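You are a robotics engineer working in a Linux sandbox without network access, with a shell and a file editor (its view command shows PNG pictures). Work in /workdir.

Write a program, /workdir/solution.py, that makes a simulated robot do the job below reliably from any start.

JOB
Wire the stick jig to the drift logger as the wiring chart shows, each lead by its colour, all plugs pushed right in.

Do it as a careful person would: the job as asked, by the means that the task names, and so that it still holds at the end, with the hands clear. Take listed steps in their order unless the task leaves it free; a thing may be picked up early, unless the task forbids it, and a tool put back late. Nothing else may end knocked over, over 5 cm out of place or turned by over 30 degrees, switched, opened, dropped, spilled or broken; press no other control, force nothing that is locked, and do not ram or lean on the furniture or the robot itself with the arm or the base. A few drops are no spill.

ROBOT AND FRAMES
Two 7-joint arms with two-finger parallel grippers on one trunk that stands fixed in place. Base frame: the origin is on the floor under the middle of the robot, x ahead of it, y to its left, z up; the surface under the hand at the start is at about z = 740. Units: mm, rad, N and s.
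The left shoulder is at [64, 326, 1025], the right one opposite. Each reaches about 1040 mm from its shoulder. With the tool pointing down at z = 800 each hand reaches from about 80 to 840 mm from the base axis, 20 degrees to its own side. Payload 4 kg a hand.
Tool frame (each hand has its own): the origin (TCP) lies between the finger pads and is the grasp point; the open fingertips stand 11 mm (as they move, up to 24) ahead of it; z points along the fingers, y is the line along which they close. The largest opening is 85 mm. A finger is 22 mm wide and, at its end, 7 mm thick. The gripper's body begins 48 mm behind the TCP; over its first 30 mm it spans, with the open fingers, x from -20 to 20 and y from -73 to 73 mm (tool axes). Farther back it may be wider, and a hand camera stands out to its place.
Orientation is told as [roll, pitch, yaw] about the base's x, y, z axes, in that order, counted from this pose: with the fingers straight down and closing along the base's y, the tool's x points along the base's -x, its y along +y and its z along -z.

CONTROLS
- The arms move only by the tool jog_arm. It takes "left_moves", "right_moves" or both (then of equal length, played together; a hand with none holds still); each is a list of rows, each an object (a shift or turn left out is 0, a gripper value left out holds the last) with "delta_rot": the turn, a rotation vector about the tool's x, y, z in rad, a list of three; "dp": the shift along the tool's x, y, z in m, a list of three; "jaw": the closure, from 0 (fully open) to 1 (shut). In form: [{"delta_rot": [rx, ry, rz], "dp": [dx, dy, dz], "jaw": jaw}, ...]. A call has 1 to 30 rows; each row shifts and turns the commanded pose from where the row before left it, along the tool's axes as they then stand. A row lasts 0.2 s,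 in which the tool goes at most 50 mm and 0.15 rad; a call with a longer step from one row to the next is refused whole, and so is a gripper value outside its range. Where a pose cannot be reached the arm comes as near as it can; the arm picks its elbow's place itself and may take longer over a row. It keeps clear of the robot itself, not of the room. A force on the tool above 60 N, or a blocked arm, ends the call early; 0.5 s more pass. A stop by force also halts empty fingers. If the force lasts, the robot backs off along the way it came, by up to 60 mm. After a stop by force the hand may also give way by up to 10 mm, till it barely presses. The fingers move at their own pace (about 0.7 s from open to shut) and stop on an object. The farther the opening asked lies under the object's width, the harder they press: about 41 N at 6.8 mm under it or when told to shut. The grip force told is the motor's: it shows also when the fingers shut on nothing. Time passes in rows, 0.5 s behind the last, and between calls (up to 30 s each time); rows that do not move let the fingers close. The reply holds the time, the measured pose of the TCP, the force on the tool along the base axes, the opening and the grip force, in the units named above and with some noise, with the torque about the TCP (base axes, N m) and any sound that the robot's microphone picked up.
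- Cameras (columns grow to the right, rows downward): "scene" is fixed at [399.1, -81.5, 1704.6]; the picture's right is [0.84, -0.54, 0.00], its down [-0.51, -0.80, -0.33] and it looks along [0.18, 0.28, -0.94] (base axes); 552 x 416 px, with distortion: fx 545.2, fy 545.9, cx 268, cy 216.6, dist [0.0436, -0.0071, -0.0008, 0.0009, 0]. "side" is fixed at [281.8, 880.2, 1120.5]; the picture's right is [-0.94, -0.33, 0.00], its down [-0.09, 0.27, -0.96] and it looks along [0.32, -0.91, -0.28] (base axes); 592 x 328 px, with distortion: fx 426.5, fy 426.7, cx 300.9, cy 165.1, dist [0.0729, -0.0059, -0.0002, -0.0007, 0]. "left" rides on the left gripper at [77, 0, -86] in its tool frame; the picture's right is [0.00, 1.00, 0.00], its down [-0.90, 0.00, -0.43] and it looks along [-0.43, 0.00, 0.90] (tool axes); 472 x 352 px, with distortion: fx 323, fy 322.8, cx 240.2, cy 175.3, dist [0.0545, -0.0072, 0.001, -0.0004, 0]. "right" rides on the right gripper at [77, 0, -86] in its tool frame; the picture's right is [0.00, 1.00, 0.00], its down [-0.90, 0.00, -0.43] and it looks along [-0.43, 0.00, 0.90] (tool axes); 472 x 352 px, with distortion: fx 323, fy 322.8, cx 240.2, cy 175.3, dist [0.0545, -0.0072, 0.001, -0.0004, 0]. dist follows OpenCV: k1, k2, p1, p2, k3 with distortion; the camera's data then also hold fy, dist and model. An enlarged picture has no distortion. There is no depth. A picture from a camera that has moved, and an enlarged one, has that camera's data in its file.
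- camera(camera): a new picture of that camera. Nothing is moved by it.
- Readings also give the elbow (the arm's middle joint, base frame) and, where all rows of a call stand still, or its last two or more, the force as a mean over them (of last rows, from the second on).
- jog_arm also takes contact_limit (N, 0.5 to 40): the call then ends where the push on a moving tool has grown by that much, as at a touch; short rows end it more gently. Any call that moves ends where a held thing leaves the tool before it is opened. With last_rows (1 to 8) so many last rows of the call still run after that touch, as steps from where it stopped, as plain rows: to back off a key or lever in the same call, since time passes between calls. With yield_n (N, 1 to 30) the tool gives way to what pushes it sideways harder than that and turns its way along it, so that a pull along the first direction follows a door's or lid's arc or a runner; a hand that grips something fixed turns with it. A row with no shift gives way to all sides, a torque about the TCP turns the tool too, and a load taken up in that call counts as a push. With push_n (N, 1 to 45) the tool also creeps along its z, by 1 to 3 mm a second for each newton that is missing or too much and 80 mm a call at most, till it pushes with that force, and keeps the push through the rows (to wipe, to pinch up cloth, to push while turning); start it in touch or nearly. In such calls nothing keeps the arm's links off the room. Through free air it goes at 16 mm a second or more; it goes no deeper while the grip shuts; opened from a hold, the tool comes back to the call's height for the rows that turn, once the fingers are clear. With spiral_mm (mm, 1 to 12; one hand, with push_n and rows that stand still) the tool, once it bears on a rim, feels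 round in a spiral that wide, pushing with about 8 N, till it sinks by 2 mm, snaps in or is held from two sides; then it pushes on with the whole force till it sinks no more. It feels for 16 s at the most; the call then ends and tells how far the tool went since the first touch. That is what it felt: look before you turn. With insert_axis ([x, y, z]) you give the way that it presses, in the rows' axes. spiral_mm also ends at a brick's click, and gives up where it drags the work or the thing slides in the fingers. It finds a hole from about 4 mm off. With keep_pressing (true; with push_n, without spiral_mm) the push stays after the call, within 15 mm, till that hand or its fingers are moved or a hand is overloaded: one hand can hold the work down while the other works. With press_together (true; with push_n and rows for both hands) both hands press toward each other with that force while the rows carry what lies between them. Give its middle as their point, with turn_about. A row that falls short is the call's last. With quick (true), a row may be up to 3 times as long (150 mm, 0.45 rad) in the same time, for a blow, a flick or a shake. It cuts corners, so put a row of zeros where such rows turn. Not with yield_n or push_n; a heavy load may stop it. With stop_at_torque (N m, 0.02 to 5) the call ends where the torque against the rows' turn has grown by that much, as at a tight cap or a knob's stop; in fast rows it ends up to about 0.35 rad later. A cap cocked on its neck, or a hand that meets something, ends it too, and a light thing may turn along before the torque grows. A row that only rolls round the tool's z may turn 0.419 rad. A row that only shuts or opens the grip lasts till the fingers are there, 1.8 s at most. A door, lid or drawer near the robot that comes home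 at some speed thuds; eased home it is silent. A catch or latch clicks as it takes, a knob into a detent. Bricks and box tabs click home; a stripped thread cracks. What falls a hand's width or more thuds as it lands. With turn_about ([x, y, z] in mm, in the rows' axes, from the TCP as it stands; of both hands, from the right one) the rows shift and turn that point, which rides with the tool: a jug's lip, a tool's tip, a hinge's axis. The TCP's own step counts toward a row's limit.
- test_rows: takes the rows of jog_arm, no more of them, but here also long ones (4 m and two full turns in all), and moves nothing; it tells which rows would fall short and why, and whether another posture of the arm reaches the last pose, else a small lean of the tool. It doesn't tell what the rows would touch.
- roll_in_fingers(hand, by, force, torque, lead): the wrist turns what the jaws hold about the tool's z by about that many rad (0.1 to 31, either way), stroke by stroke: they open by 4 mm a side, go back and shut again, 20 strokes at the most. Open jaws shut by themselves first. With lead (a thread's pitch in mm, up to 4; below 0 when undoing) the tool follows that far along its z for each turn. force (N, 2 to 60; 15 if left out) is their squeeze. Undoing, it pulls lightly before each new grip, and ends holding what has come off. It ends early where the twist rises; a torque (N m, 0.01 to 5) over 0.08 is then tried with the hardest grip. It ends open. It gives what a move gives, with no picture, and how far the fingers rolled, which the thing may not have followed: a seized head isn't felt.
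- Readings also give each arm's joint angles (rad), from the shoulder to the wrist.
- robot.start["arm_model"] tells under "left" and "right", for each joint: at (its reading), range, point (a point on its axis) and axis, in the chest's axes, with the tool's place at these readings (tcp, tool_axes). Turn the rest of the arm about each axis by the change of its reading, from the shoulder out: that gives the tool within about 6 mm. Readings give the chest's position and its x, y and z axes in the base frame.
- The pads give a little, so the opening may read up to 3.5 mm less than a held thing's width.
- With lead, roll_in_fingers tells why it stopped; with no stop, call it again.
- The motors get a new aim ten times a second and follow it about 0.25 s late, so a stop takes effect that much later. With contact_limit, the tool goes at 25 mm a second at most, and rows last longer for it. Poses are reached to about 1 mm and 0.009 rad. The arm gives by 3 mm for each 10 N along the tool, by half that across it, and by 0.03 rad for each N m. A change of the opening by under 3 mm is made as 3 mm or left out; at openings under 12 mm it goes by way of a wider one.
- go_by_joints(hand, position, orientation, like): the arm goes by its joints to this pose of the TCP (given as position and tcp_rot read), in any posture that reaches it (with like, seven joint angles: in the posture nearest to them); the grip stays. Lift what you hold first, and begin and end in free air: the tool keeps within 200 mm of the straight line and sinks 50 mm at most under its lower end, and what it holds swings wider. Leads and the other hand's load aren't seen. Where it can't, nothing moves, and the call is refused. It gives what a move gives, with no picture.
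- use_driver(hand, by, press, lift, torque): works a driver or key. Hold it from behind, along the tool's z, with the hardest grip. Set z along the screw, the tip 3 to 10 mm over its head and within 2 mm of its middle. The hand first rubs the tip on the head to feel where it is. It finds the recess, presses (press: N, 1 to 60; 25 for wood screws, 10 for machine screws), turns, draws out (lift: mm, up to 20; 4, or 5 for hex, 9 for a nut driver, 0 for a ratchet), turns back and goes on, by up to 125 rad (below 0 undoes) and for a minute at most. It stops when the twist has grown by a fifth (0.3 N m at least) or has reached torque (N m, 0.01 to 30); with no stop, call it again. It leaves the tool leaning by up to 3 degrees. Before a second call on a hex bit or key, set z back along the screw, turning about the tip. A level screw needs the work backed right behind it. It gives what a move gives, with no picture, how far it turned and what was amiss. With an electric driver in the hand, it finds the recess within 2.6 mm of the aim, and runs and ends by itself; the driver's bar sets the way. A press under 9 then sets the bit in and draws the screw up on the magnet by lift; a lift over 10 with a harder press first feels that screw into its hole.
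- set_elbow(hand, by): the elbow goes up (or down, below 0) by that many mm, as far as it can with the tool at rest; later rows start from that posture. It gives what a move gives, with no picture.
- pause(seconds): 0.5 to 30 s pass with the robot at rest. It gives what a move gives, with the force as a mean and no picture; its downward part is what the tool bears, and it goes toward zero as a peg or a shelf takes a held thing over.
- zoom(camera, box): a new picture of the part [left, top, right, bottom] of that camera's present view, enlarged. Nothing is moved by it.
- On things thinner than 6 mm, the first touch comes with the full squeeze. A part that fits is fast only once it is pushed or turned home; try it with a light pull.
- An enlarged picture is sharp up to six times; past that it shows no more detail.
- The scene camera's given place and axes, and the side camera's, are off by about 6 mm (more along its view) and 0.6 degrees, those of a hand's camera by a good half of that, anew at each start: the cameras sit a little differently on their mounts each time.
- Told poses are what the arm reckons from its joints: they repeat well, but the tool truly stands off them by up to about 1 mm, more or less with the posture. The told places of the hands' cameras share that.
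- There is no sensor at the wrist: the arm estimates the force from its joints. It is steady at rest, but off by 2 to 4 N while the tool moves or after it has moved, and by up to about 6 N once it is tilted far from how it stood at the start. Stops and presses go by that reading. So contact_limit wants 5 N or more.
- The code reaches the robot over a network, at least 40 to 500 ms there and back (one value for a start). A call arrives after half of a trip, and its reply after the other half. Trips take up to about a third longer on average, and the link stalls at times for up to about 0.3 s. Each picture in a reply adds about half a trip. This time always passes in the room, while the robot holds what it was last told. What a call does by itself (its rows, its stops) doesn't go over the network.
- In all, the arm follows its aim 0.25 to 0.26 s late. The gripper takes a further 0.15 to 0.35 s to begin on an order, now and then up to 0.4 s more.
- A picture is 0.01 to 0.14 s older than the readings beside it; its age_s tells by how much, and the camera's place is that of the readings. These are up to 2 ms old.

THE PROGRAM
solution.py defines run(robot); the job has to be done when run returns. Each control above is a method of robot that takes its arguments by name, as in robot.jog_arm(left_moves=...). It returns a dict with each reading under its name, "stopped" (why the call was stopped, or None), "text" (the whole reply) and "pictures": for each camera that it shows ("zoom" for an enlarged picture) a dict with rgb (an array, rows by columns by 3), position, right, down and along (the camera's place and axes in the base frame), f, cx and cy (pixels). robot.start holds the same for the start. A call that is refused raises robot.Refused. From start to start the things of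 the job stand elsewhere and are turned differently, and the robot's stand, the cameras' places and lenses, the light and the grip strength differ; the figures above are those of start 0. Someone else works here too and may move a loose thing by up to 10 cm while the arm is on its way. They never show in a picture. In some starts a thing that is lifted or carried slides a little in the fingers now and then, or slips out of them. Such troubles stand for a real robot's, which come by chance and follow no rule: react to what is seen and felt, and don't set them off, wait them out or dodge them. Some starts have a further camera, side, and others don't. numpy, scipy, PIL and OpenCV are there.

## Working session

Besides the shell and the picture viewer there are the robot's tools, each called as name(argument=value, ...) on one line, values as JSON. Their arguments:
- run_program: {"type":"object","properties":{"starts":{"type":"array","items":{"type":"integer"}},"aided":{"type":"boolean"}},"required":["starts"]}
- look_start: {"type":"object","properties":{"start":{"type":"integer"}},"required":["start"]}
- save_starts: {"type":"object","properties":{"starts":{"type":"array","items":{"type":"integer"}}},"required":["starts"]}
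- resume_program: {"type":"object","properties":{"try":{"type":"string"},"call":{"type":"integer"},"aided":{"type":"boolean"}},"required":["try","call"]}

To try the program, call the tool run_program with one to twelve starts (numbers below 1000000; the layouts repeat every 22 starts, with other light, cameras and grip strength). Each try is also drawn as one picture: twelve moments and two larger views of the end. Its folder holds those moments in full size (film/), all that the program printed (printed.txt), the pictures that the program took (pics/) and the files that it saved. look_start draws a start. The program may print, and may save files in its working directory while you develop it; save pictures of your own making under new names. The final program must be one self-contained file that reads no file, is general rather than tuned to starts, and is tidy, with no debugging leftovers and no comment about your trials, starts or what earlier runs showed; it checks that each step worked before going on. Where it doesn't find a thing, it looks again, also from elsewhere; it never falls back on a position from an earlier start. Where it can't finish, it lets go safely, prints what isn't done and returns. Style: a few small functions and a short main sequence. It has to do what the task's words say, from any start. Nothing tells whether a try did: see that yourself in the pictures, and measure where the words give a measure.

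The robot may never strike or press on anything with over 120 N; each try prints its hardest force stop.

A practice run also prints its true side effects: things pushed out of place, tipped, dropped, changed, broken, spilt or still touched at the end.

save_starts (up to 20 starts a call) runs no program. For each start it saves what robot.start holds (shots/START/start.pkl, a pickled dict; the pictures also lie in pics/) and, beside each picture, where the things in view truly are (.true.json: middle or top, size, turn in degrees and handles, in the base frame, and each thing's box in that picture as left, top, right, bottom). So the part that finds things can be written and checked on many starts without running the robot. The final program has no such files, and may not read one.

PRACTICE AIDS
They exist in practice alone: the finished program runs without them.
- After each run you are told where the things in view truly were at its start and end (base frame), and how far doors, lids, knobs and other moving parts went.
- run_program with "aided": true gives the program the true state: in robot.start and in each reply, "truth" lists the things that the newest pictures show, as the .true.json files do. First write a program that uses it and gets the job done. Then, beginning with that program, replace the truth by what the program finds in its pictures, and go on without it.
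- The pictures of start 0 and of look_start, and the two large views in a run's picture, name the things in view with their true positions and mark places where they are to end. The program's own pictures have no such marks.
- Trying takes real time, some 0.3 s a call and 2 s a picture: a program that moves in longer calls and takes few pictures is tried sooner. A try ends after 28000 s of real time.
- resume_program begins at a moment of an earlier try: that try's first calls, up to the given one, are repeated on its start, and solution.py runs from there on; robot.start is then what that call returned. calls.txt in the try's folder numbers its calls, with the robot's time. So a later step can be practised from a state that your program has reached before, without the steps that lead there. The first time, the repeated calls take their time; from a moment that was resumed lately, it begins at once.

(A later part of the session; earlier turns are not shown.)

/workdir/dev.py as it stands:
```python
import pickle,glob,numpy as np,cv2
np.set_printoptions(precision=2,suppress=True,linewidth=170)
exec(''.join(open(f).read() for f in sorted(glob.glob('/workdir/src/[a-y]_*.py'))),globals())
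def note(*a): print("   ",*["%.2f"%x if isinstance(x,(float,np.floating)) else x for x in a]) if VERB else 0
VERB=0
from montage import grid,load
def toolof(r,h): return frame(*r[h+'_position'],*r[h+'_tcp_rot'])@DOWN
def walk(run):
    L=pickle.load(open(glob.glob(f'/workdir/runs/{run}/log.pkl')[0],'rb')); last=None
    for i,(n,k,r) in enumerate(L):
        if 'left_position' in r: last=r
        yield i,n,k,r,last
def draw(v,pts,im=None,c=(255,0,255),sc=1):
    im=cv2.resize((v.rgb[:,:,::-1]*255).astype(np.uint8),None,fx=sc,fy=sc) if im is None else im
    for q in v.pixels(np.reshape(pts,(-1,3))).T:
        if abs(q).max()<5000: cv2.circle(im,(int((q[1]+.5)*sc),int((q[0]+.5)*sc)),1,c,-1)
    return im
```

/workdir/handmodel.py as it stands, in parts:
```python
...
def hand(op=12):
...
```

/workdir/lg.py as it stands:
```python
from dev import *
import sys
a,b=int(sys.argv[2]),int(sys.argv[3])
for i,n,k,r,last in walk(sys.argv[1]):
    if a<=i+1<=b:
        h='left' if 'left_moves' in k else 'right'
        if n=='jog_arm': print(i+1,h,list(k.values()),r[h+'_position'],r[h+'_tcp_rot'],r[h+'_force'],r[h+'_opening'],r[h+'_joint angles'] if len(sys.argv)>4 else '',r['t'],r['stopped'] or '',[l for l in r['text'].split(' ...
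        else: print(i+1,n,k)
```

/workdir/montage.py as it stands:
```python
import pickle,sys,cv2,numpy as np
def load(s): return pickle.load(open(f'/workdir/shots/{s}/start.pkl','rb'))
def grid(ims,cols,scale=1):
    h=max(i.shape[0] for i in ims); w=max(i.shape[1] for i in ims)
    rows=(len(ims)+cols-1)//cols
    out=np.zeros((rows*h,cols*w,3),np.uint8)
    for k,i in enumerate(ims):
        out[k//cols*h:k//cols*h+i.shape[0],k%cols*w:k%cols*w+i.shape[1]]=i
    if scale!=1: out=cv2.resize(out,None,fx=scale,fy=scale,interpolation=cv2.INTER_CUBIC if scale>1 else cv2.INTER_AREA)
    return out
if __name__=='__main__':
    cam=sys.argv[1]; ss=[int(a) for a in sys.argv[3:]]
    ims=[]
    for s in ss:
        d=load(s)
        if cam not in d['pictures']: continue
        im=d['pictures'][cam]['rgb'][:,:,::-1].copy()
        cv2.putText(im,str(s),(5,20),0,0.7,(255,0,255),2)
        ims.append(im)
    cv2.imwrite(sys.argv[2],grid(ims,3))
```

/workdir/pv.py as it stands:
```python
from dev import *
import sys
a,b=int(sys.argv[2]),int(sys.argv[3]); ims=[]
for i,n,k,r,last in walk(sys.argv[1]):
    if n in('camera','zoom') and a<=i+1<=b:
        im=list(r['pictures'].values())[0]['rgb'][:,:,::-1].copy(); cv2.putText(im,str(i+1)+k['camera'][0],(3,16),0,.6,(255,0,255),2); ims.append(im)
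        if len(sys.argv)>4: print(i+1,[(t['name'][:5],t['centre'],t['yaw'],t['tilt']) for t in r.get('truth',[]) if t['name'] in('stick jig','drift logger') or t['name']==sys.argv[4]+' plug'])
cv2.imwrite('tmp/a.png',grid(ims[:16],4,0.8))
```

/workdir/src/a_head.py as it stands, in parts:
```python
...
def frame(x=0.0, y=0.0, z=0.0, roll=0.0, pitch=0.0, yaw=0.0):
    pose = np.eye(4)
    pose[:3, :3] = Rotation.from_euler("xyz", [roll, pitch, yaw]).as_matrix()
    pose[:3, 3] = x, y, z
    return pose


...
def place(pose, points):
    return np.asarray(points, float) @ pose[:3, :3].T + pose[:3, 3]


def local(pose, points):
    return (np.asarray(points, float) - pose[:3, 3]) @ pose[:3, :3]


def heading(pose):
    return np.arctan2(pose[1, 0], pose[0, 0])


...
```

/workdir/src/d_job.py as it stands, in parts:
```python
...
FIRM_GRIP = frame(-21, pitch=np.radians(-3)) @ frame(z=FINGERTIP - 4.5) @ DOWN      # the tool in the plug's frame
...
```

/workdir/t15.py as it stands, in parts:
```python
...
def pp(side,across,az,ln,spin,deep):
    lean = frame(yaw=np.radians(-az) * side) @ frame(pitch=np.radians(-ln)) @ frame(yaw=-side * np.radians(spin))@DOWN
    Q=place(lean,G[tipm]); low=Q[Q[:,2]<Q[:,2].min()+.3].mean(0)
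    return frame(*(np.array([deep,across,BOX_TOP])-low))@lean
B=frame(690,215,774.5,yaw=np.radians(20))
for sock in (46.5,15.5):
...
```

View /workdir/start0/pics/000_side.png

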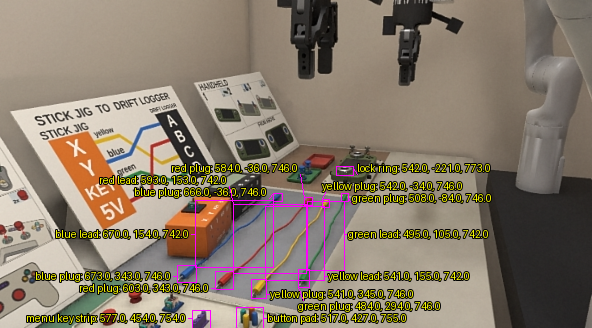

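```bash
cd /workdir && python3 - <<'E'
from dev import *
for run,y0 in(('016_start3',55),('016_start17',105)):
  E=[(round(r['right_elbow'][1]-y0),i+1,round(r['right_elbow'][2]),r['right_position'],r['right_tcp_rot']) for i,n,k,r,last in walk(run) if 'right_elbow' in r]
  for e in sorted([e for e in E if abs(e[4][0])<.3])[:3]: print(run,e)
  print(sorted(E)[0])
E
python3 lg.py 016_start0 303 330 | cut -c1-130; python3 pv.py 016_start17 17 50
```

```text
016_start3 (-528, 358, 1402, [419.7, -290.1, 999.7], [0.003, 0.002, -1.574])
016_start3 (-447, 1, 1388, [505.6, -199.0, 1025.1], [0.0, 0.0, 0.0])
016_start3 (-429, 184, 1435, [419.5, -289.8, 1000.4], [0.0, 0.0, -1.571])
(-656, 327, 1059, [590.7, -133.2, 822.9], [0.791, -0.039, -0.042])
016_start17 (-559, 446, 1411, [421.4, -289.7, 1001.2], [-0.002, -0.001, -1.571])
016_start17 (-478, 199, 1435, [420.1, -290.1, 1000.2], [0.0, -0.003, -1.571])
016_start17 (-466, 200, 1436, [420.2, -290.0, 1000.0], [-0.002, -0.003, -1.573])
(-659, 407, 1164, [590.3, -76.6, 850.5], [0.784, -0.042, -0.311])
303 right [1] [656.1, 53.4, 789.3] [0.789, -0.032, -0.04] [0.7, -0.3, -1.6] 12.0  426.9  ["right joints allow a turn about the too
304 zoom {'camera': 'right', 'box': [133, 180, 347, 340]}
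305 right [2] [660.9, 52.3, 788.3] [0.786, -0.038, -0.039] [1.1, 0.5, 0.4] 12.0  428.1  ["right joints allow a turn about the tool
306 right [9, 9] [670.3, 52.4, 789.0] [0.785, -0.035, -0.035] [-6.0, -2.0, 2.1] 12.0  430.5  ["right joints allow a turn about the
307 right [2] [672.6, 52.7, 788.7] [0.786, -0.033, -0.032] [-9.9, -3.2, 2.4] 12.0  431.6  ["right joints allow a turn about the to
308 right [2] [672.8, 52.6, 788.7] [0.784, -0.028, -0.024] [-14.8, -4.2, 3.3] 12.0  432.6  ["right joints allow a turn about the t
309 right [1] [672.9, 52.5, 788.8] [0.783, -0.024, -0.019] [-15.3, -1.6, 2.1] 12.0  433.4  ["right joints allow a turn about the t
310 right [1] [673.1, 52.5, 788.8] [0.782, -0.021, -0.016] [-18.8, -2.8, 1.8] 12.0  434.3  ["right joints allow a turn about the t
311 right [1] [673.1, 52.5, 788.8] [0.784, -0.021, -0.014] [-18.5, -1.0, 1.2] 12.0  435.1  ["right joints allow a turn about the t
312 right [2] [673.7, 52.5, 788.6] [0.784, -0.014, -0.005] [-24.4, -3.9, 3.4] 12.0  436.1  ["right joints allow a turn about the t
313 right [1] [673.9, 52.4, 788.7] [0.782, -0.009, 0.0] [-26.0, -2.2, 1.6] 12.0  437.0  ["right joints allow a turn about the tool
314 right [1] [674.0, 52.4, 788.7] [0.782, -0.007, 0.002] [-26.4, -1.5, 1.8] 12.0  437.8  ["right joints allow a turn about the to
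315 right [1] [674.1, 52.3, 788.8] [0.782, -0.005, 0.005] [-26.9, -0.3, 2.1] 12.0  438.6  ["right joints allow a turn about the to
316 right [1] [674.2, 52.3, 788.8] [0.782, -0.004, 0.007] [-26.9, 0.8, 1.2] 12.0  439.5  ["right joints allow a turn about the too
317 right [1] [674.2, 52.4, 788.6] [0.78, 0.0, 0.011] [-27.7, 1.1, 2.7] 12.0  440.3  ["right joints allow a turn about the tool's 
318 right [1] [674.4, 52.3, 788.7] [0.779, 0.002, 0.014] [-27.9, 1.9, 2.2] 12.0  441.1  ["right joints allow a turn about the tool
319 right [1] [674.5, 52.3, 788.8] [0.775, 0.005, 0.018] [-27.5, 2.5, 1.3] 12.0  442.0  ["right joints allow a turn about the tool
320 right [1] [674.6, 52.3, 788.8] [0.773, 0.005, 0.019] [-27.3, 1.9, 1.7] 12.0  442.8  ["right joints allow a turn about the tool
321 right [1] [674.7, 52.3, 788.9] [0.771, 0.008, 0.021] [-27.0, 2.3, 0.4] 12.0  443.6  ["right joints allow a turn about the tool
322 right [3] [674.3, 52.9, 788.4] [0.778, -0.004, -0.002] [-23.7, -0.2, -4.2] 12.0  444.9  ["right joints allow a turn about the 
323 right [3] [674.0, 52.9, 788.2] [0.783, -0.017, -0.009] [-13.1, 4.7, -5.1] 12.0  446.1  ["right joints allow a turn about the t
324 right [2] [673.7, 53.0, 787.9] [0.787, -0.026, -0.017] [-5.5, 6.8, -4.1] 12.0  447.4  ["right joints allow a turn about the to
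325 right [11] [661.1, 45.4, 791.1] [0.792, -0.07, -0.064] [30.8, 11.3, -9.4] 12.0  450.2  ["right joints allow a turn about the t
326 left [8] [720.8, 86.8, 858.5] [0.737, -0.005, -2.534] [1.6, 1.9, -2.9] 0.0  452.4  ["left joints allow a turn about the tool's
327 left [2] [721.2, 86.9, 896.4] [0.734, -0.005, -2.533] [1.2, 1.4, -3.5] 0.0  453.5  ["left joints allow a turn about the tool's
328 left [5] [631.8, 249.3, 957.9] [0.736, -0.005, -2.532] [1.6, 0.4, -1.2] 0.0  455.9  ["left joints allow a turn about the tool'
329 right [2] [638.2, 49.9, 825.3] [0.785, -0.033, -0.026] [-6.9, 1.2, 1.7] 12.0  457.1  ["right joints allow a turn about the too
330 right [11] [531.4, -129.5, 825.2] [0.005, -0.058, -1.192] [1.9, 0.4, 0.5] 12.0  459.9  ["right joints allow a turn about the t
```

View /workdir/tmp/a.png

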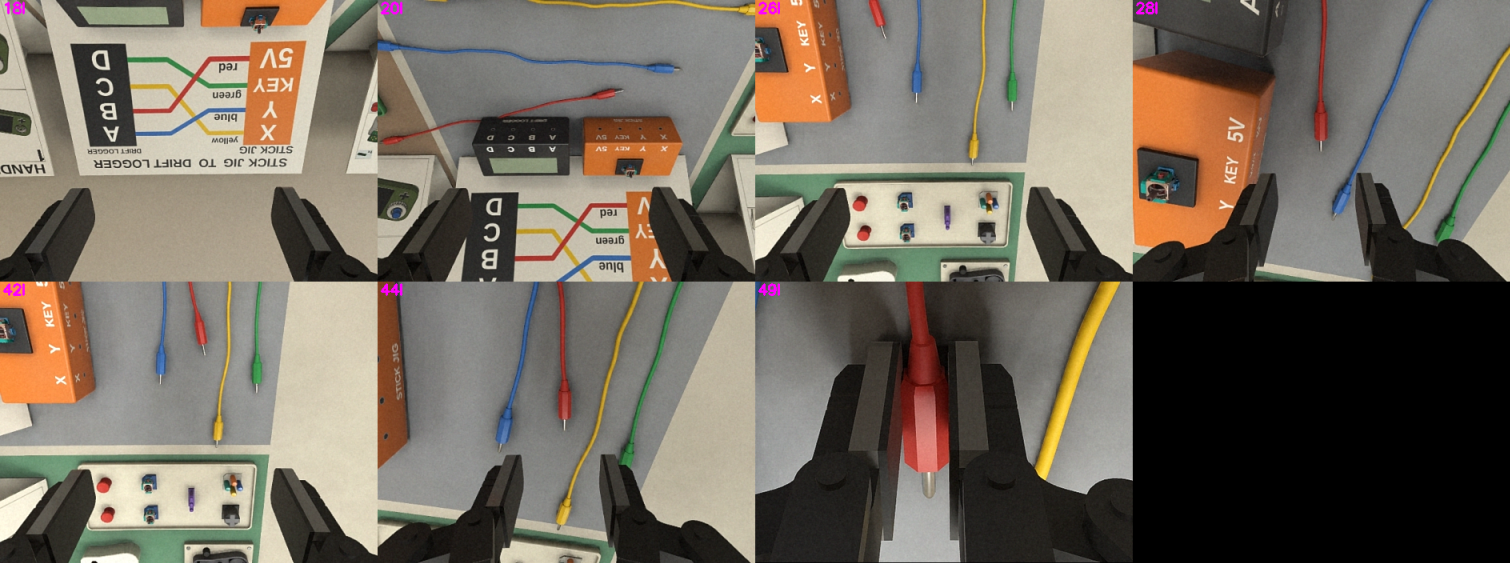

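```bash
cd /workdir && cat > ins.py <<'E'
from dev import *
import sys
# every insertion: true alignment, lateral error, force before snap
for run in sys.argv[1:]:
  W=list(walk(run)); box={}
  for i,n,k,r,last in W:
    for t in r.get('truth',[]):
        if t['name'] in('stick jig','drift logger'): box[t['name']]=t
    if n=='zoom' and last[k['camera']+'_position'][2]>775:
        h=k['camera']; T=toolof(last,h); held=T@np.linalg.inv(FIRM_GRIP)
        P=min([t for t in r['truth'] if t['name'].endswith('plug')],key=lambda t:np.linalg.norm(t['centre']-place(held,(-10,0,0))))
        B=box['stick jig' if h=='left' else 'drift logger']; by=(B['yaw']+180)%180-90
        F=[];snap=None
        for j,n2,k2,r2,_ in W[i+1:i+30]:
            if n2!='jog_arm' or h+'_moves' not in k2 or r2[h+'_opening']>15: break
            if 'snap' in r2.get('heard',''): snap=len(F); break
            F.append(round(-np.dot(r2[h+'_force'],held[:3,0])))
        print(run[4:],i+1,P['name'][:3],'off',local(held,P['centre']).round(1),'yaw',P['yaw'],'tilt',P['tilt'],'| tool yaw %.1f box %.0f'%(np.degrees(heading(held)),by),F[-9:],'SNAP' if snap else '-')
E
python3 ins.py 016_start0 016_start3 016_start17; grep -E ' (jig|logger) ' runs/016_start0/notes.txt | tail -32 | head -20
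```

```text
start0 44 red off [-8.8  1.   1.5] yaw 101.0 tilt 90 | tool yaw 10.5 box 11 [-2, -1, -1, 3, 9, 14] SNAP
start0 86 gre off [-9.7  1.6  0.9] yaw 101.0 tilt 91 | tool yaw 10.3 box 11 [0, 4, 12, 15] SNAP
start0 128 blu off [-9.9  1.7  2.2] yaw 101.0 tilt 90 | tool yaw 10.1 box 11 [-1, 4, 13] SNAP
start0 166 yel off [-9.4  1.1  1.8] yaw 101.0 tilt 90 | tool yaw 10.1 box 11 [-2, 5, 11] SNAP
start0 228 blu off [-9.8  0.1 -0.5] yaw 91.0 tilt 90 | tool yaw 0.4 box 0 [-1, -2, 1, 4, 10, 14] SNAP
start0 270 red off [-11.6   0.6   0.8] yaw 82.0 tilt 91 | tool yaw -0.5 box 0 [-1] -
start0 304 red off [-12.1   0.2   0.5] yaw 103.0 tilt 86 | tool yaw -0.2 box 0 [28, 28, 28, 27, 27, 24, 13, 5, -31] -
start0 356 red off [-12.    0.7   0.3] yaw 96.0 tilt 90 | tool yaw 6.0 box 6 [-1, -2, 0, 3, 12] SNAP
start0 400 yel off [-11.7   0.5  -0.1] yaw 94.0 tilt 90 | tool yaw 5.9 box 6 [0] -
start0 432 yel off [-12.7  -0.3  -1.6] yaw 96.0 tilt 90 | tool yaw 6.3 box 6 [-3, 5, 9, 12] SNAP
start3 45 red off [-9.9  0.2 -0.3] yaw 90.0 tilt 91 | tool yaw -0.3 box 0 [0, 5, 12] SNAP
start3 83 gre off [-9.   0.4  0.4] yaw 90.0 tilt 90 | tool yaw 0.2 box 0 [0, 4, 11] SNAP
start3 123 blu off [-10.5   0.   -0.8] yaw 91.0 tilt 90 | tool yaw -0.1 box 0 [0, -1, 5, 12] SNAP
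start3 164 yel off [-10.5  -0.2  -0.2] yaw 90.0 tilt 90 | tool yaw -0.5 box 0 [0, 6, 14] SNAP
start3 209 blu off [-11.5   0.1  -0.2] yaw 88.0 tilt 90 | tool yaw 0.1 box 0 [5, 10, 18] SNAP
start3 251 red off [-10.3   0.9  -0.1] yaw 88.0 tilt 91 | tool yaw 0.1 box 0 [4, 4, 12, 19, 20] SNAP
start3 294 yel off [-10.6  -0.1  -0.2] yaw 88.0 tilt 90 | tool yaw 0.5 box 0 [4, 4, 2, 15] SNAP
start3 335 gre off [-9.3 -0.3 -0.1] yaw -80.0 tilt 90 | tool yaw 0.1 box 0 [5, 3, 10, 16] SNAP
start17 60 red off [-9.6 -0.2 -0. ] yaw 89.0 tilt 91 | tool yaw -0.2 box 0 [1, 1, 1, 4, 14] SNAP
start17 101 gre off [-9.8  0.1  0.2] yaw 90.0 tilt 91 | tool yaw -0.0 box 0 [1, 5, 9] SNAP
start17 139 blu off [-10.3  -0.2  -0.1] yaw 90.0 tilt 90 | tool yaw -0.6 box 0 [2, 2, 5, 14] SNAP
start17 179 yel off [-8.8 -0.1 -0.6] yaw 90.0 tilt 90 | tool yaw -0.4 box 0 [2, 0, 4, 14] SNAP
start17 224 blu off [-10.2   0.7  -0.3] yaw 79.0 tilt 89 | tool yaw -19.4 box -20 [1, 4, 11, 13, 16, 18, 18, 19, 21] SNAP
start17 272 red off [-10.8   0.1  -0.1] yaw 71.0 tilt 90 | tool yaw -19.0 box -20 [1, 7, 11, 16] SNAP
start17 336 yel off [-11.9   0.7  -1.4] yaw 71.0 tilt 90 | tool yaw -19.5 box -20 [1, 7, 9, 18, 20, 21] SNAP
start17 383 gre off [-11.   -0.2   0.4] yaw 86.0 tilt 90 | tool yaw -15.6 box -16 [1, 1, 6, 11, 15] SNAP
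146 jig 0.77 [681.  213.4  10.5]
146 gap jig 1 1.17 0.57 0.68 2.03
148 jig 0.73 [680.4 213.5  10.9]
160 jig 0.80 [681.4 216.2  10.4]
185 jig 0.17 [678.8 249.4 -21.7]
185 gap jig 0 1.79 -1.88 0.87 2.57
194 logger 0.34 [699.8  52.   -0.1]
210 logger 0.34 [700.   52.   -0.2]
222 logger 0.73 [698.1  50.3  -0.1]
250 logger 0.72 [700.1  52.1  -0.2]
250 gap logger 0 -0.04 -0.23 0.96 1.12
252 logger 0.36 [699.8  52.5  -0.7]
264 logger 0.74 [698.2  51.   -0.1]
284 logger 0.34 [699.8  52.   -0.1]
296 logger 0.74 [698.2  51.   -0. ]
338 logger 0.51 [668.   47.1   6. ]
350 logger 0.75 [666.1  46.    6. ]
380 logger 0.69 [668.1  47.1   6. ]
380 gap logger 1 0.08 -0.65 0.89 2.54
382 logger 0.51 [668.   47.    5.9]
```

```bash
cd /workdir && for s in 0 3 17; do echo == $s; grep -E ' (shift|home|slid|ring|before|ahead|depth|spiral) ' runs/016_start$s/notes.txt | awk '{$1=""; printf "%s", $0; if ($2=="home"||$2=="shift") print ""}' | sed 's/  */ /g' | cut -c1-200; done; grep -E 'gap ' runs/016_start*/notes.txt | cut -d: -f2 | paste - - - -
```

```text
== 0
 shift [ 0.4 -1.1 1.9] 0.54
 shift [-0.3 -1.2 2.6] 0.72
 ahead 2.80 11.6 slid -0.90 ring 0.57 [-1.9 -3.7 0. ] before [-17.1 -0.2 0.1] depth 5.43 [-4.9 2.3 0.3] home snap [ 0.1 0.4 -0.5]
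 ahead 1.70 12.0 slid 1.30 ring 0.42 [-2.5 -3.6 0. ] before [-17.3 -0.3 -0.4] depth 4.96 [-3.8 -2. -1.1] home snap [ 0.1 -0.9 -1.4]
 ahead 1.10 11.6 slid 0.60 ring 0.55 [-1.7 -3.9 0. ] before [-16.8 0.2 0.2] depth 5.23 [-5.1 -0.9 1.1] home snap [-0.8 0.1 -0.5]
 ahead 1.60 12.0 slid 0.20 ring 0.54 [-2.5 -3.3 0. ] before [-17. 0.4 -0. ] depth 5.42 [-7.2 0.1 -0.7] home snap [-0.2 0.1 -0.4]
 ahead 1.40 12.0 slid 0.90 ring 0.54 [-0.6 0.2 0. ] before [-16.9 -0.1 0.4] depth 5.90 [-3.4 -1.4 0.5] home snap [ 0.6 1.6 -0.5]
 ahead -0.40 12.0 slid 1.60 trouble the red plug slid in the fingers SETBACK the red plug slid in the fingers ahead 0.20 12.0 slid 0.40 ring 0.56 [-0.6 -0.2 0. ] before [-17.4 -0.2 -0. ] depth 3.89 [-
 ahead 0.90 12.0 slid 0.20 ring 0.51 [ 0.2 -0.4 0. ] before [-17. -0.8 0.8] depth 5.37 [-3.2 0.6 -1.9] home snap [-0.1 1.4 -0.7]
 ahead -0.10 12.0 slid 1.80 trouble the yellow plug slid in the fingers SETBACK the yellow plug slid in the fingers ahead 0.10 12.0 slid 0.20 ring 0.51 [-0.6 -0.8 0. ] before [-16.7 0.2 0.1] depth 4.1
 ahead 0.30 12.0 ahead -0.10 12.0 ahead 1.50 12.0 ahead 1.40 12.0 ahead 0.50 11.6 ahead 1.10 12.0
== 3
 shift [-1.4 -0.7 -1.9] 0.64
 shift [-0.4 0.9 -2.3] 0.71
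 ahead 2.20 12.0 slid 1.40 ring 0.57 [-0.7 -2.4 0. ] before [-17.5 0.2 0.6] depth 4.86 [-5.1 2. -0.9] home snap [-0.5 -0.5 -1.4]
 ahead 2.70 12.0 slid 0.10 ring 0.56 [-1.2 -1.8 0. ] before [-17. -0.3 0.3] depth 5.57 [-4. 2.2 -0.8] home snap [ 0.4 -0.6 -1.1]
 ahead 1.70 12.0 slid -0.90 ring 0.59 [-1.5 -1.9 0. ] before [-16.7 -0.4 0.3] depth 5.62 [-5. 2. -0.1] home snap [ 0.2 -0.5 -0.7]
 ahead 0.80 12.0 slid 0.40 ring 0.56 [-1.6 -2.2 0. ] before [-16.4 0.1 -0.2] depth 5.66 [-5.5 2.1 -0.1] home snap [ 0. 0.3 -0.5]
 ahead -0.00 12.0 slid 1.50 ring 0.49 [-2.3 0.9 0. ] before [-17. 0.1 -0. ] depth 5.23 [-5. 0.8 1.3] home snap [-0.5 0.3 -1.1]
 ahead 0.50 12.0 slid 1.20 ring 0.43 [-3. 0.6 0. ] before [-16.6 -0.8 0.1] depth 4.88 [-7.9 0. 0.9] home snap [-0.8 0.2 -0.8]
 ahead 0.80 12.0 slid 1.50 ring 0.47 [-2.4 0.8 0. ] before [-17.4 -0.3 -0.1] depth 5.12 [ 1.8 -2.2 -2.2] home snap [-0.5 -0.1 -0.8]
 ahead 1.60 12.0 slid 1.50 ring 0.55 [-2.6 0.7 0. ] before [-16.6 -0.5 -0.3] depth 5.08 [-6.9 -1.3 1.5] home snap [-0.7 -0. -0.7]
== 17
 shift [ 0.7 0.3 -2.2] 0.53
 shift [ 4.7 -1.7 -2.7] 0.74
 ahead 2.70 12.0 slid 0.90 ring 0.59 [-1.4 0.2 0. ] before [-16.9 -0.8 0. ] depth 5.70 [-3.2 -1.3 -0.6] home snap [ 0.8 -1.5 -1.2]
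 ahead 2.10 11.5 slid -0.30 ring 0.56 [-1.8 0.6 0. ] before [-17.2 0.2 -0.3] depth 3.87 [-4.6 -2. 0.4] home snap [ 1.6 -1.8 -0.9]
 ahead 2.00 12.0 slid -0.10 ring 0.59 [-1.1 -0.5 0. ] before [-16.7 -0.6 0.5] depth 6.52 [-3.4 0.3 -0.8] home snap [ 1.3 -1.5 -1. ]
 ahead 2.90 12.0 slid -0.20 ring 0.60 [-1.5 -0.4 0. ] before [-16.9 0.2 -0.2] depth 6.43 [-3.9 -2.2 -0.3] home snap [ 1.2 -1.2 -1. ]
 ahead 1.10 12.0 slid -0.00 ring 0.78 [-2.9 0.1 0. ] before [-16.5 -0. -0.1] depth 4.17 [-3.5 1.1 0.6] home snap [ 4.7 0.6 -1.5]
 ahead 0.80 12.0 slid 0.30 ring 0.74 [-3.4 0.7 0. ] before [-17.1 -0.3 0.4] depth 2.78 [-5.6 0. 0.9] spiral 8.58 [-3.4 -0.7 -0.3] 977, 1.454, 0.862, 0.307, 1.95] home snap [ 1.6 0.3 -1.3]
 ahead -0.00 12.0 slid -0.90 ring 0.32 [-3.4 1. 0. ] before [-17.2 -0.1 0.6] depth 2.19 [-6.5 -0.9 1.3] spiral 8.22 [-3.8 -0.3 -0.7] 518, 1.093, 0.38, 1.824] home snap [11. -1. -1.7]
 ahead 0.80 11.5 slid 0.10 ring 0.30 [-3. 1.5 0. ] before [-16.9 -0.7 -0.1] depth 4.88 [-5.6 -1.2 -0.3] home snap [-0.2 -0.1 -0.9]
 home [ 6.3 1.4 -1.5]
 66 gap jig 3 0.09 0.81 0.91 1.02	107 gap jig 2 1.14 0.94 0.80 3.28	146 gap jig 1 1.17 0.57 0.68 2.03	185 gap jig 0 1.79 -1.88 0.87 2.57
250 gap logger 0 -0.04 -0.23 0.96 1.12	380 gap logger 1 0.08 -0.65 0.89 2.54	453 gap logger 2 -0.48 -0.24 0.83 1.28	 81 gap jig 3 0.41 -0.06 0.81 0.23
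119 gap jig 2 1.11 0.85 0.86 1.89	159 gap jig 1 0.88 0.34 0.85 2.24	197 gap jig 0 -1.43 -2.08 0.84 2.44	251 gap logger 0 0.58 0.13 0.92 1.70
294 gap logger 1 0.01 -0.30 0.63 1.49	363 gap logger 2 0.17 -0.83 0.65 3.91	406 gap logger 3 3.34 0.08 0.67 2.99	441 gap logger 3 1.79 0.62 0.67 0.99
 63 gap jig 3 -0.19 -0.74 0.87 2.17	103 gap jig 2 1.17 0.85 0.79 2.64	144 gap jig 1 1.09 0.98 0.78 2.08	182 gap jig 0 0.01 -2.92 0.86 0.51
231 gap logger 0 0.15 -0.17 0.96 1.92	274 gap logger 1 0.18 -0.30 0.91 2.64	315 gap logger 2 -0.05 -0.46 0.85 2.18	353 gap logger 3 0.62 0.98 0.82 1.57
```

```bash
cd /workdir && python3 - <<'E'
s=open('t15.py').read()
s=s[:s.index('B=frame(690')]+'''
for roll in (30,33,36,45):
 T=cKDTree(np.vstack([place(frame(d,0,roll=-np.radians(roll))@FIRM_GRIP,hand(22)) for d in (0,-10)]))
 for ln in (42,46):
  print(roll,ln,[(az,deep,round(T.query(place(pp(-1,-15.5,az,ln,90,deep),G))[0].min())) for az in (55,65,75,85) for deep in (20,24)])
'''
exec(s)
E
python3 - <<'E'
import os; os.chdir('/workdir')
from dev import *
for run in('016_start0','016_start17'):
  print([(round(r['left_elbow'][1]),round(r['left_position'][1])) for i,n,k,r,last in walk(run) if n=='jog_arm' and k.get('contact_limit')==9 and 'left_moves' in k],[(round(r['right_elbow'][1]),round(r['right_position'][1])) for i,n,k,r,last in walk(run) if n=='jog_arm' and k.get('contact_limit')==9 and 'right_moves' in k])
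E
```

```text
30 42 [(55, 20, 2), (55, 24, 5), (65, 20, 5), (65, 24, 8), (75, 20, 7), (75, 24, 10), (85, 20, 8), (85, 24, 12)]
30 46 [(55, 20, 3), (55, 24, 5), (65, 20, 5), (65, 24, 8), (75, 20, 8), (75, 24, 11), (85, 20, 9), (85, 24, 13)]
33 42 [(55, 20, 6), (55, 24, 8), (65, 20, 7), (65, 24, 11), (75, 20, 9), (75, 24, 12), (85, 20, 10), (85, 24, 13)]
33 46 [(55, 20, 6), (55, 24, 9), (65, 20, 8), (65, 24, 11), (75, 20, 10), (75, 24, 13), (85, 20, 12), (85, 24, 15)]
36 42 [(55, 20, 9), (55, 24, 12), (65, 20, 10), (65, 24, 13), (75, 20, 11), (75, 24, 14), (85, 20, 12), (85, 24, 16)]
36 46 [(55, 20, 9), (55, 24, 12), (65, 20, 11), (65, 24, 14), (75, 20, 13), (75, 24, 16), (85, 20, 15), (85, 24, 18)]
45 42 [(55, 20, 19), (55, 24, 22), (65, 20, 20), (65, 24, 23), (75, 20, 21), (75, 24, 23), (85, 20, 22), (85, 24, 25)]
45 46 [(55, 20, 20), (55, 24, 23), (65, 20, 21), (65, 24, 24), (75, 20, 22), (75, 24, 25), (85, 20, 22), (85, 24, 26)]
[(586, 175), (614, 206), (634, 237), (652, 267)] [(-383, 84), (-412, 52), (-427, 46), (-453, 14)]
[(553, 135), (573, 166), (586, 198), (601, 228)] [(-363, 69), (-401, 40), (-444, 10), (-501, -26)]
```

```bash
cd /workdir && grep -E ' (plug|makeshift|relocate|draw|down|SETBACK) ' runs/016_start17/notes.txt | tail -22; python3 pv.py 016_start17 200 385
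```

```text
 85 plug green [493.3 228.9 746. ] 94.55
 88 down [-0.1  0.4  0.5]
123 plug blue [615.8 217.2 746. ] 85.11
126 down [-0.2 -0.   0.2]
163 plug yellow [541.1 307.4 746. ] 88.16
166 down [0.7 0.5 0.3]
208 plug blue [ 579.2 -115.   746. ] -73.08
211 down [-0.1 -0.5  0.3]
255 plug red [ 723.6 -178.6  746. ] -72.52
258 down [0.1 0.7 0.5]
260 draw [-190.2   27.9   25. ]
298 plug yellow [517.6 -73.9 746. ] -90.38
298 SETBACK there is no room to take the yellow plug
304 plug yellow [517.2 -74.1 746. ] -90.39
304 makeshift 6.00 0.00 4.00
304 relocate yellow [ 36. -20.   0.]
307 down [-0.  -0.4  0.6]
320 plug yellow [551.1 -93.4 746. ] -90.33
323 down [-0.2  1.4 -0.4]
367 plug green [ 515.5 -112.8  746. ] -84.65
370 down [0.6 0.2 0.6]
415 down [ 0.8  0.5 -1.1]
```

View /workdir/tmp/a.png

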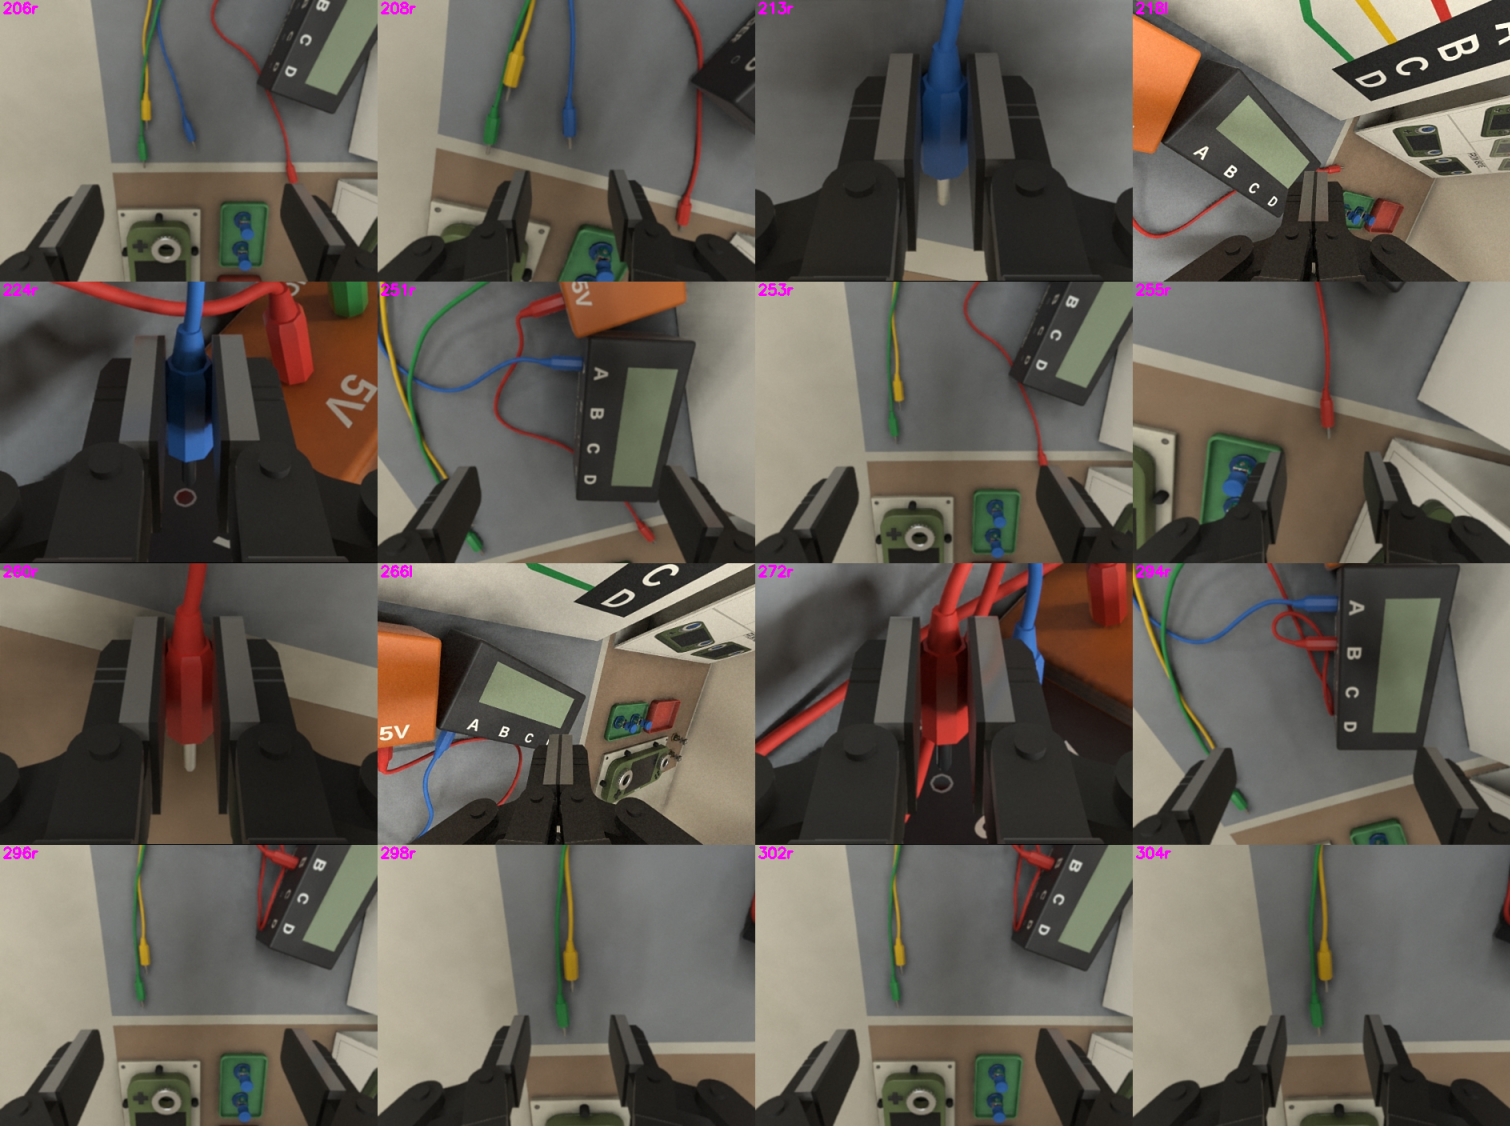

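```bash
cd /workdir && cat > pk.py <<'E'
from dev import *
import sys
# pk.py RUN:call,call ...  montage of chosen pictures
ims=[]
for a in sys.argv[1:]:
    run,c=a.split(':'); c=set(map(int,c.split(',')))
    for i,n,k,r,last in walk(run):
        if i+1 in c:
            im=list(r['pictures'].values())[0]['rgb'][:,:,::-1].copy(); cv2.putText(im,run[4:].replace('start','s')+':'+str(i+1)+k['camera'][0],(3,16),0,.6,(255,0,255),2); ims.append(im)
cv2.imwrite('tmp/a.png',grid(ims,3 if len(ims)<10 else 4,1 if len(ims)<10 else .8))
E
grep -H 'gap ' runs/016_start{3,17}/notes.txt | cut -c1-60; python3 pk.py 016_start0:185,453 016_start3:197,353 016_start17:406,441
```

```text
runs/016_start3/notes.txt: 63 gap jig 3 -0.19 -0.74 0.87 2.1
runs/016_start3/notes.txt:103 gap jig 2 1.17 0.85 0.79 2.64
runs/016_start3/notes.txt:144 gap jig 1 1.09 0.98 0.78 2.08
runs/016_start3/notes.txt:182 gap jig 0 0.01 -2.92 0.86 0.51
runs/016_start3/notes.txt:231 gap logger 0 0.15 -0.17 0.96 1
runs/016_start3/notes.txt:274 gap logger 1 0.18 -0.30 0.91 2
runs/016_start3/notes.txt:315 gap logger 2 -0.05 -0.46 0.85 
runs/016_start3/notes.txt:353 gap logger 3 0.62 0.98 0.82 1.
runs/016_start17/notes.txt: 81 gap jig 3 0.41 -0.06 0.81 0.2
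runs/016_start17/notes.txt:119 gap jig 2 1.11 0.85 0.86 1.89
runs/016_start17/notes.txt:159 gap jig 1 0.88 0.34 0.85 2.24
runs/016_start17/notes.txt:197 gap jig 0 -1.43 -2.08 0.84 2.
runs/016_start17/notes.txt:251 gap logger 0 0.58 0.13 0.92 1
runs/016_start17/notes.txt:294 gap logger 1 0.01 -0.30 0.63 
runs/016_start17/notes.txt:363 gap logger 2 0.17 -0.83 0.65 
runs/016_start17/notes.txt:406 gap logger 3 3.34 0.08 0.67 2
runs/016_start17/notes.txt:441 gap logger 3 1.79 0.62 0.67 0Traceback (most recent call last):
  File "/workdir/pk.py", line 9, in <module>
    im=list(r['pictures'].values())[0]['rgb'][:,:,::-1].copy(); cv2.putText(im,run[4:].replace('start','s')+':'+str(i+1)+k['camera'][0],(3,16),0,.6,(255,0,255),2); ims.append(im)
       ~~~~~~~~~~~~~~~~~~~~~~~~~~~~^^^
IndexError: list index out of range
```

View /workdir/tmp/a.png

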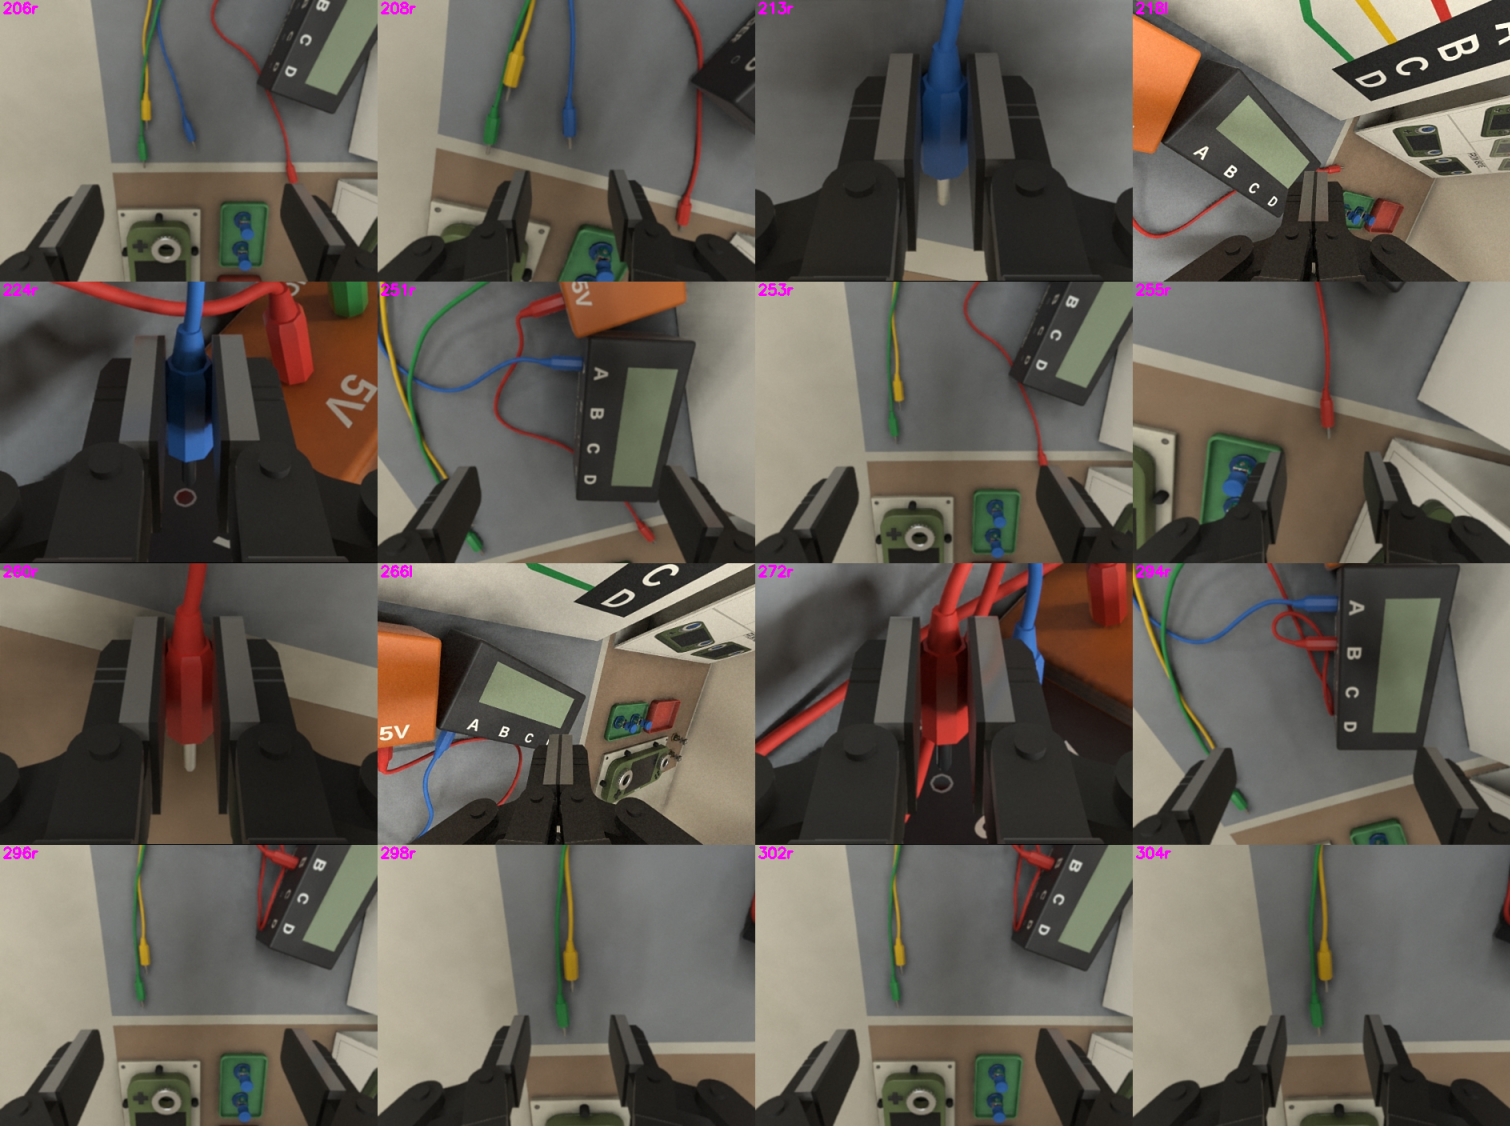

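```bash
cd /workdir && python3 pk.py 016_start0:185,453 016_start3:182,353 016_start17:406,441
```

```text
(no output)
```

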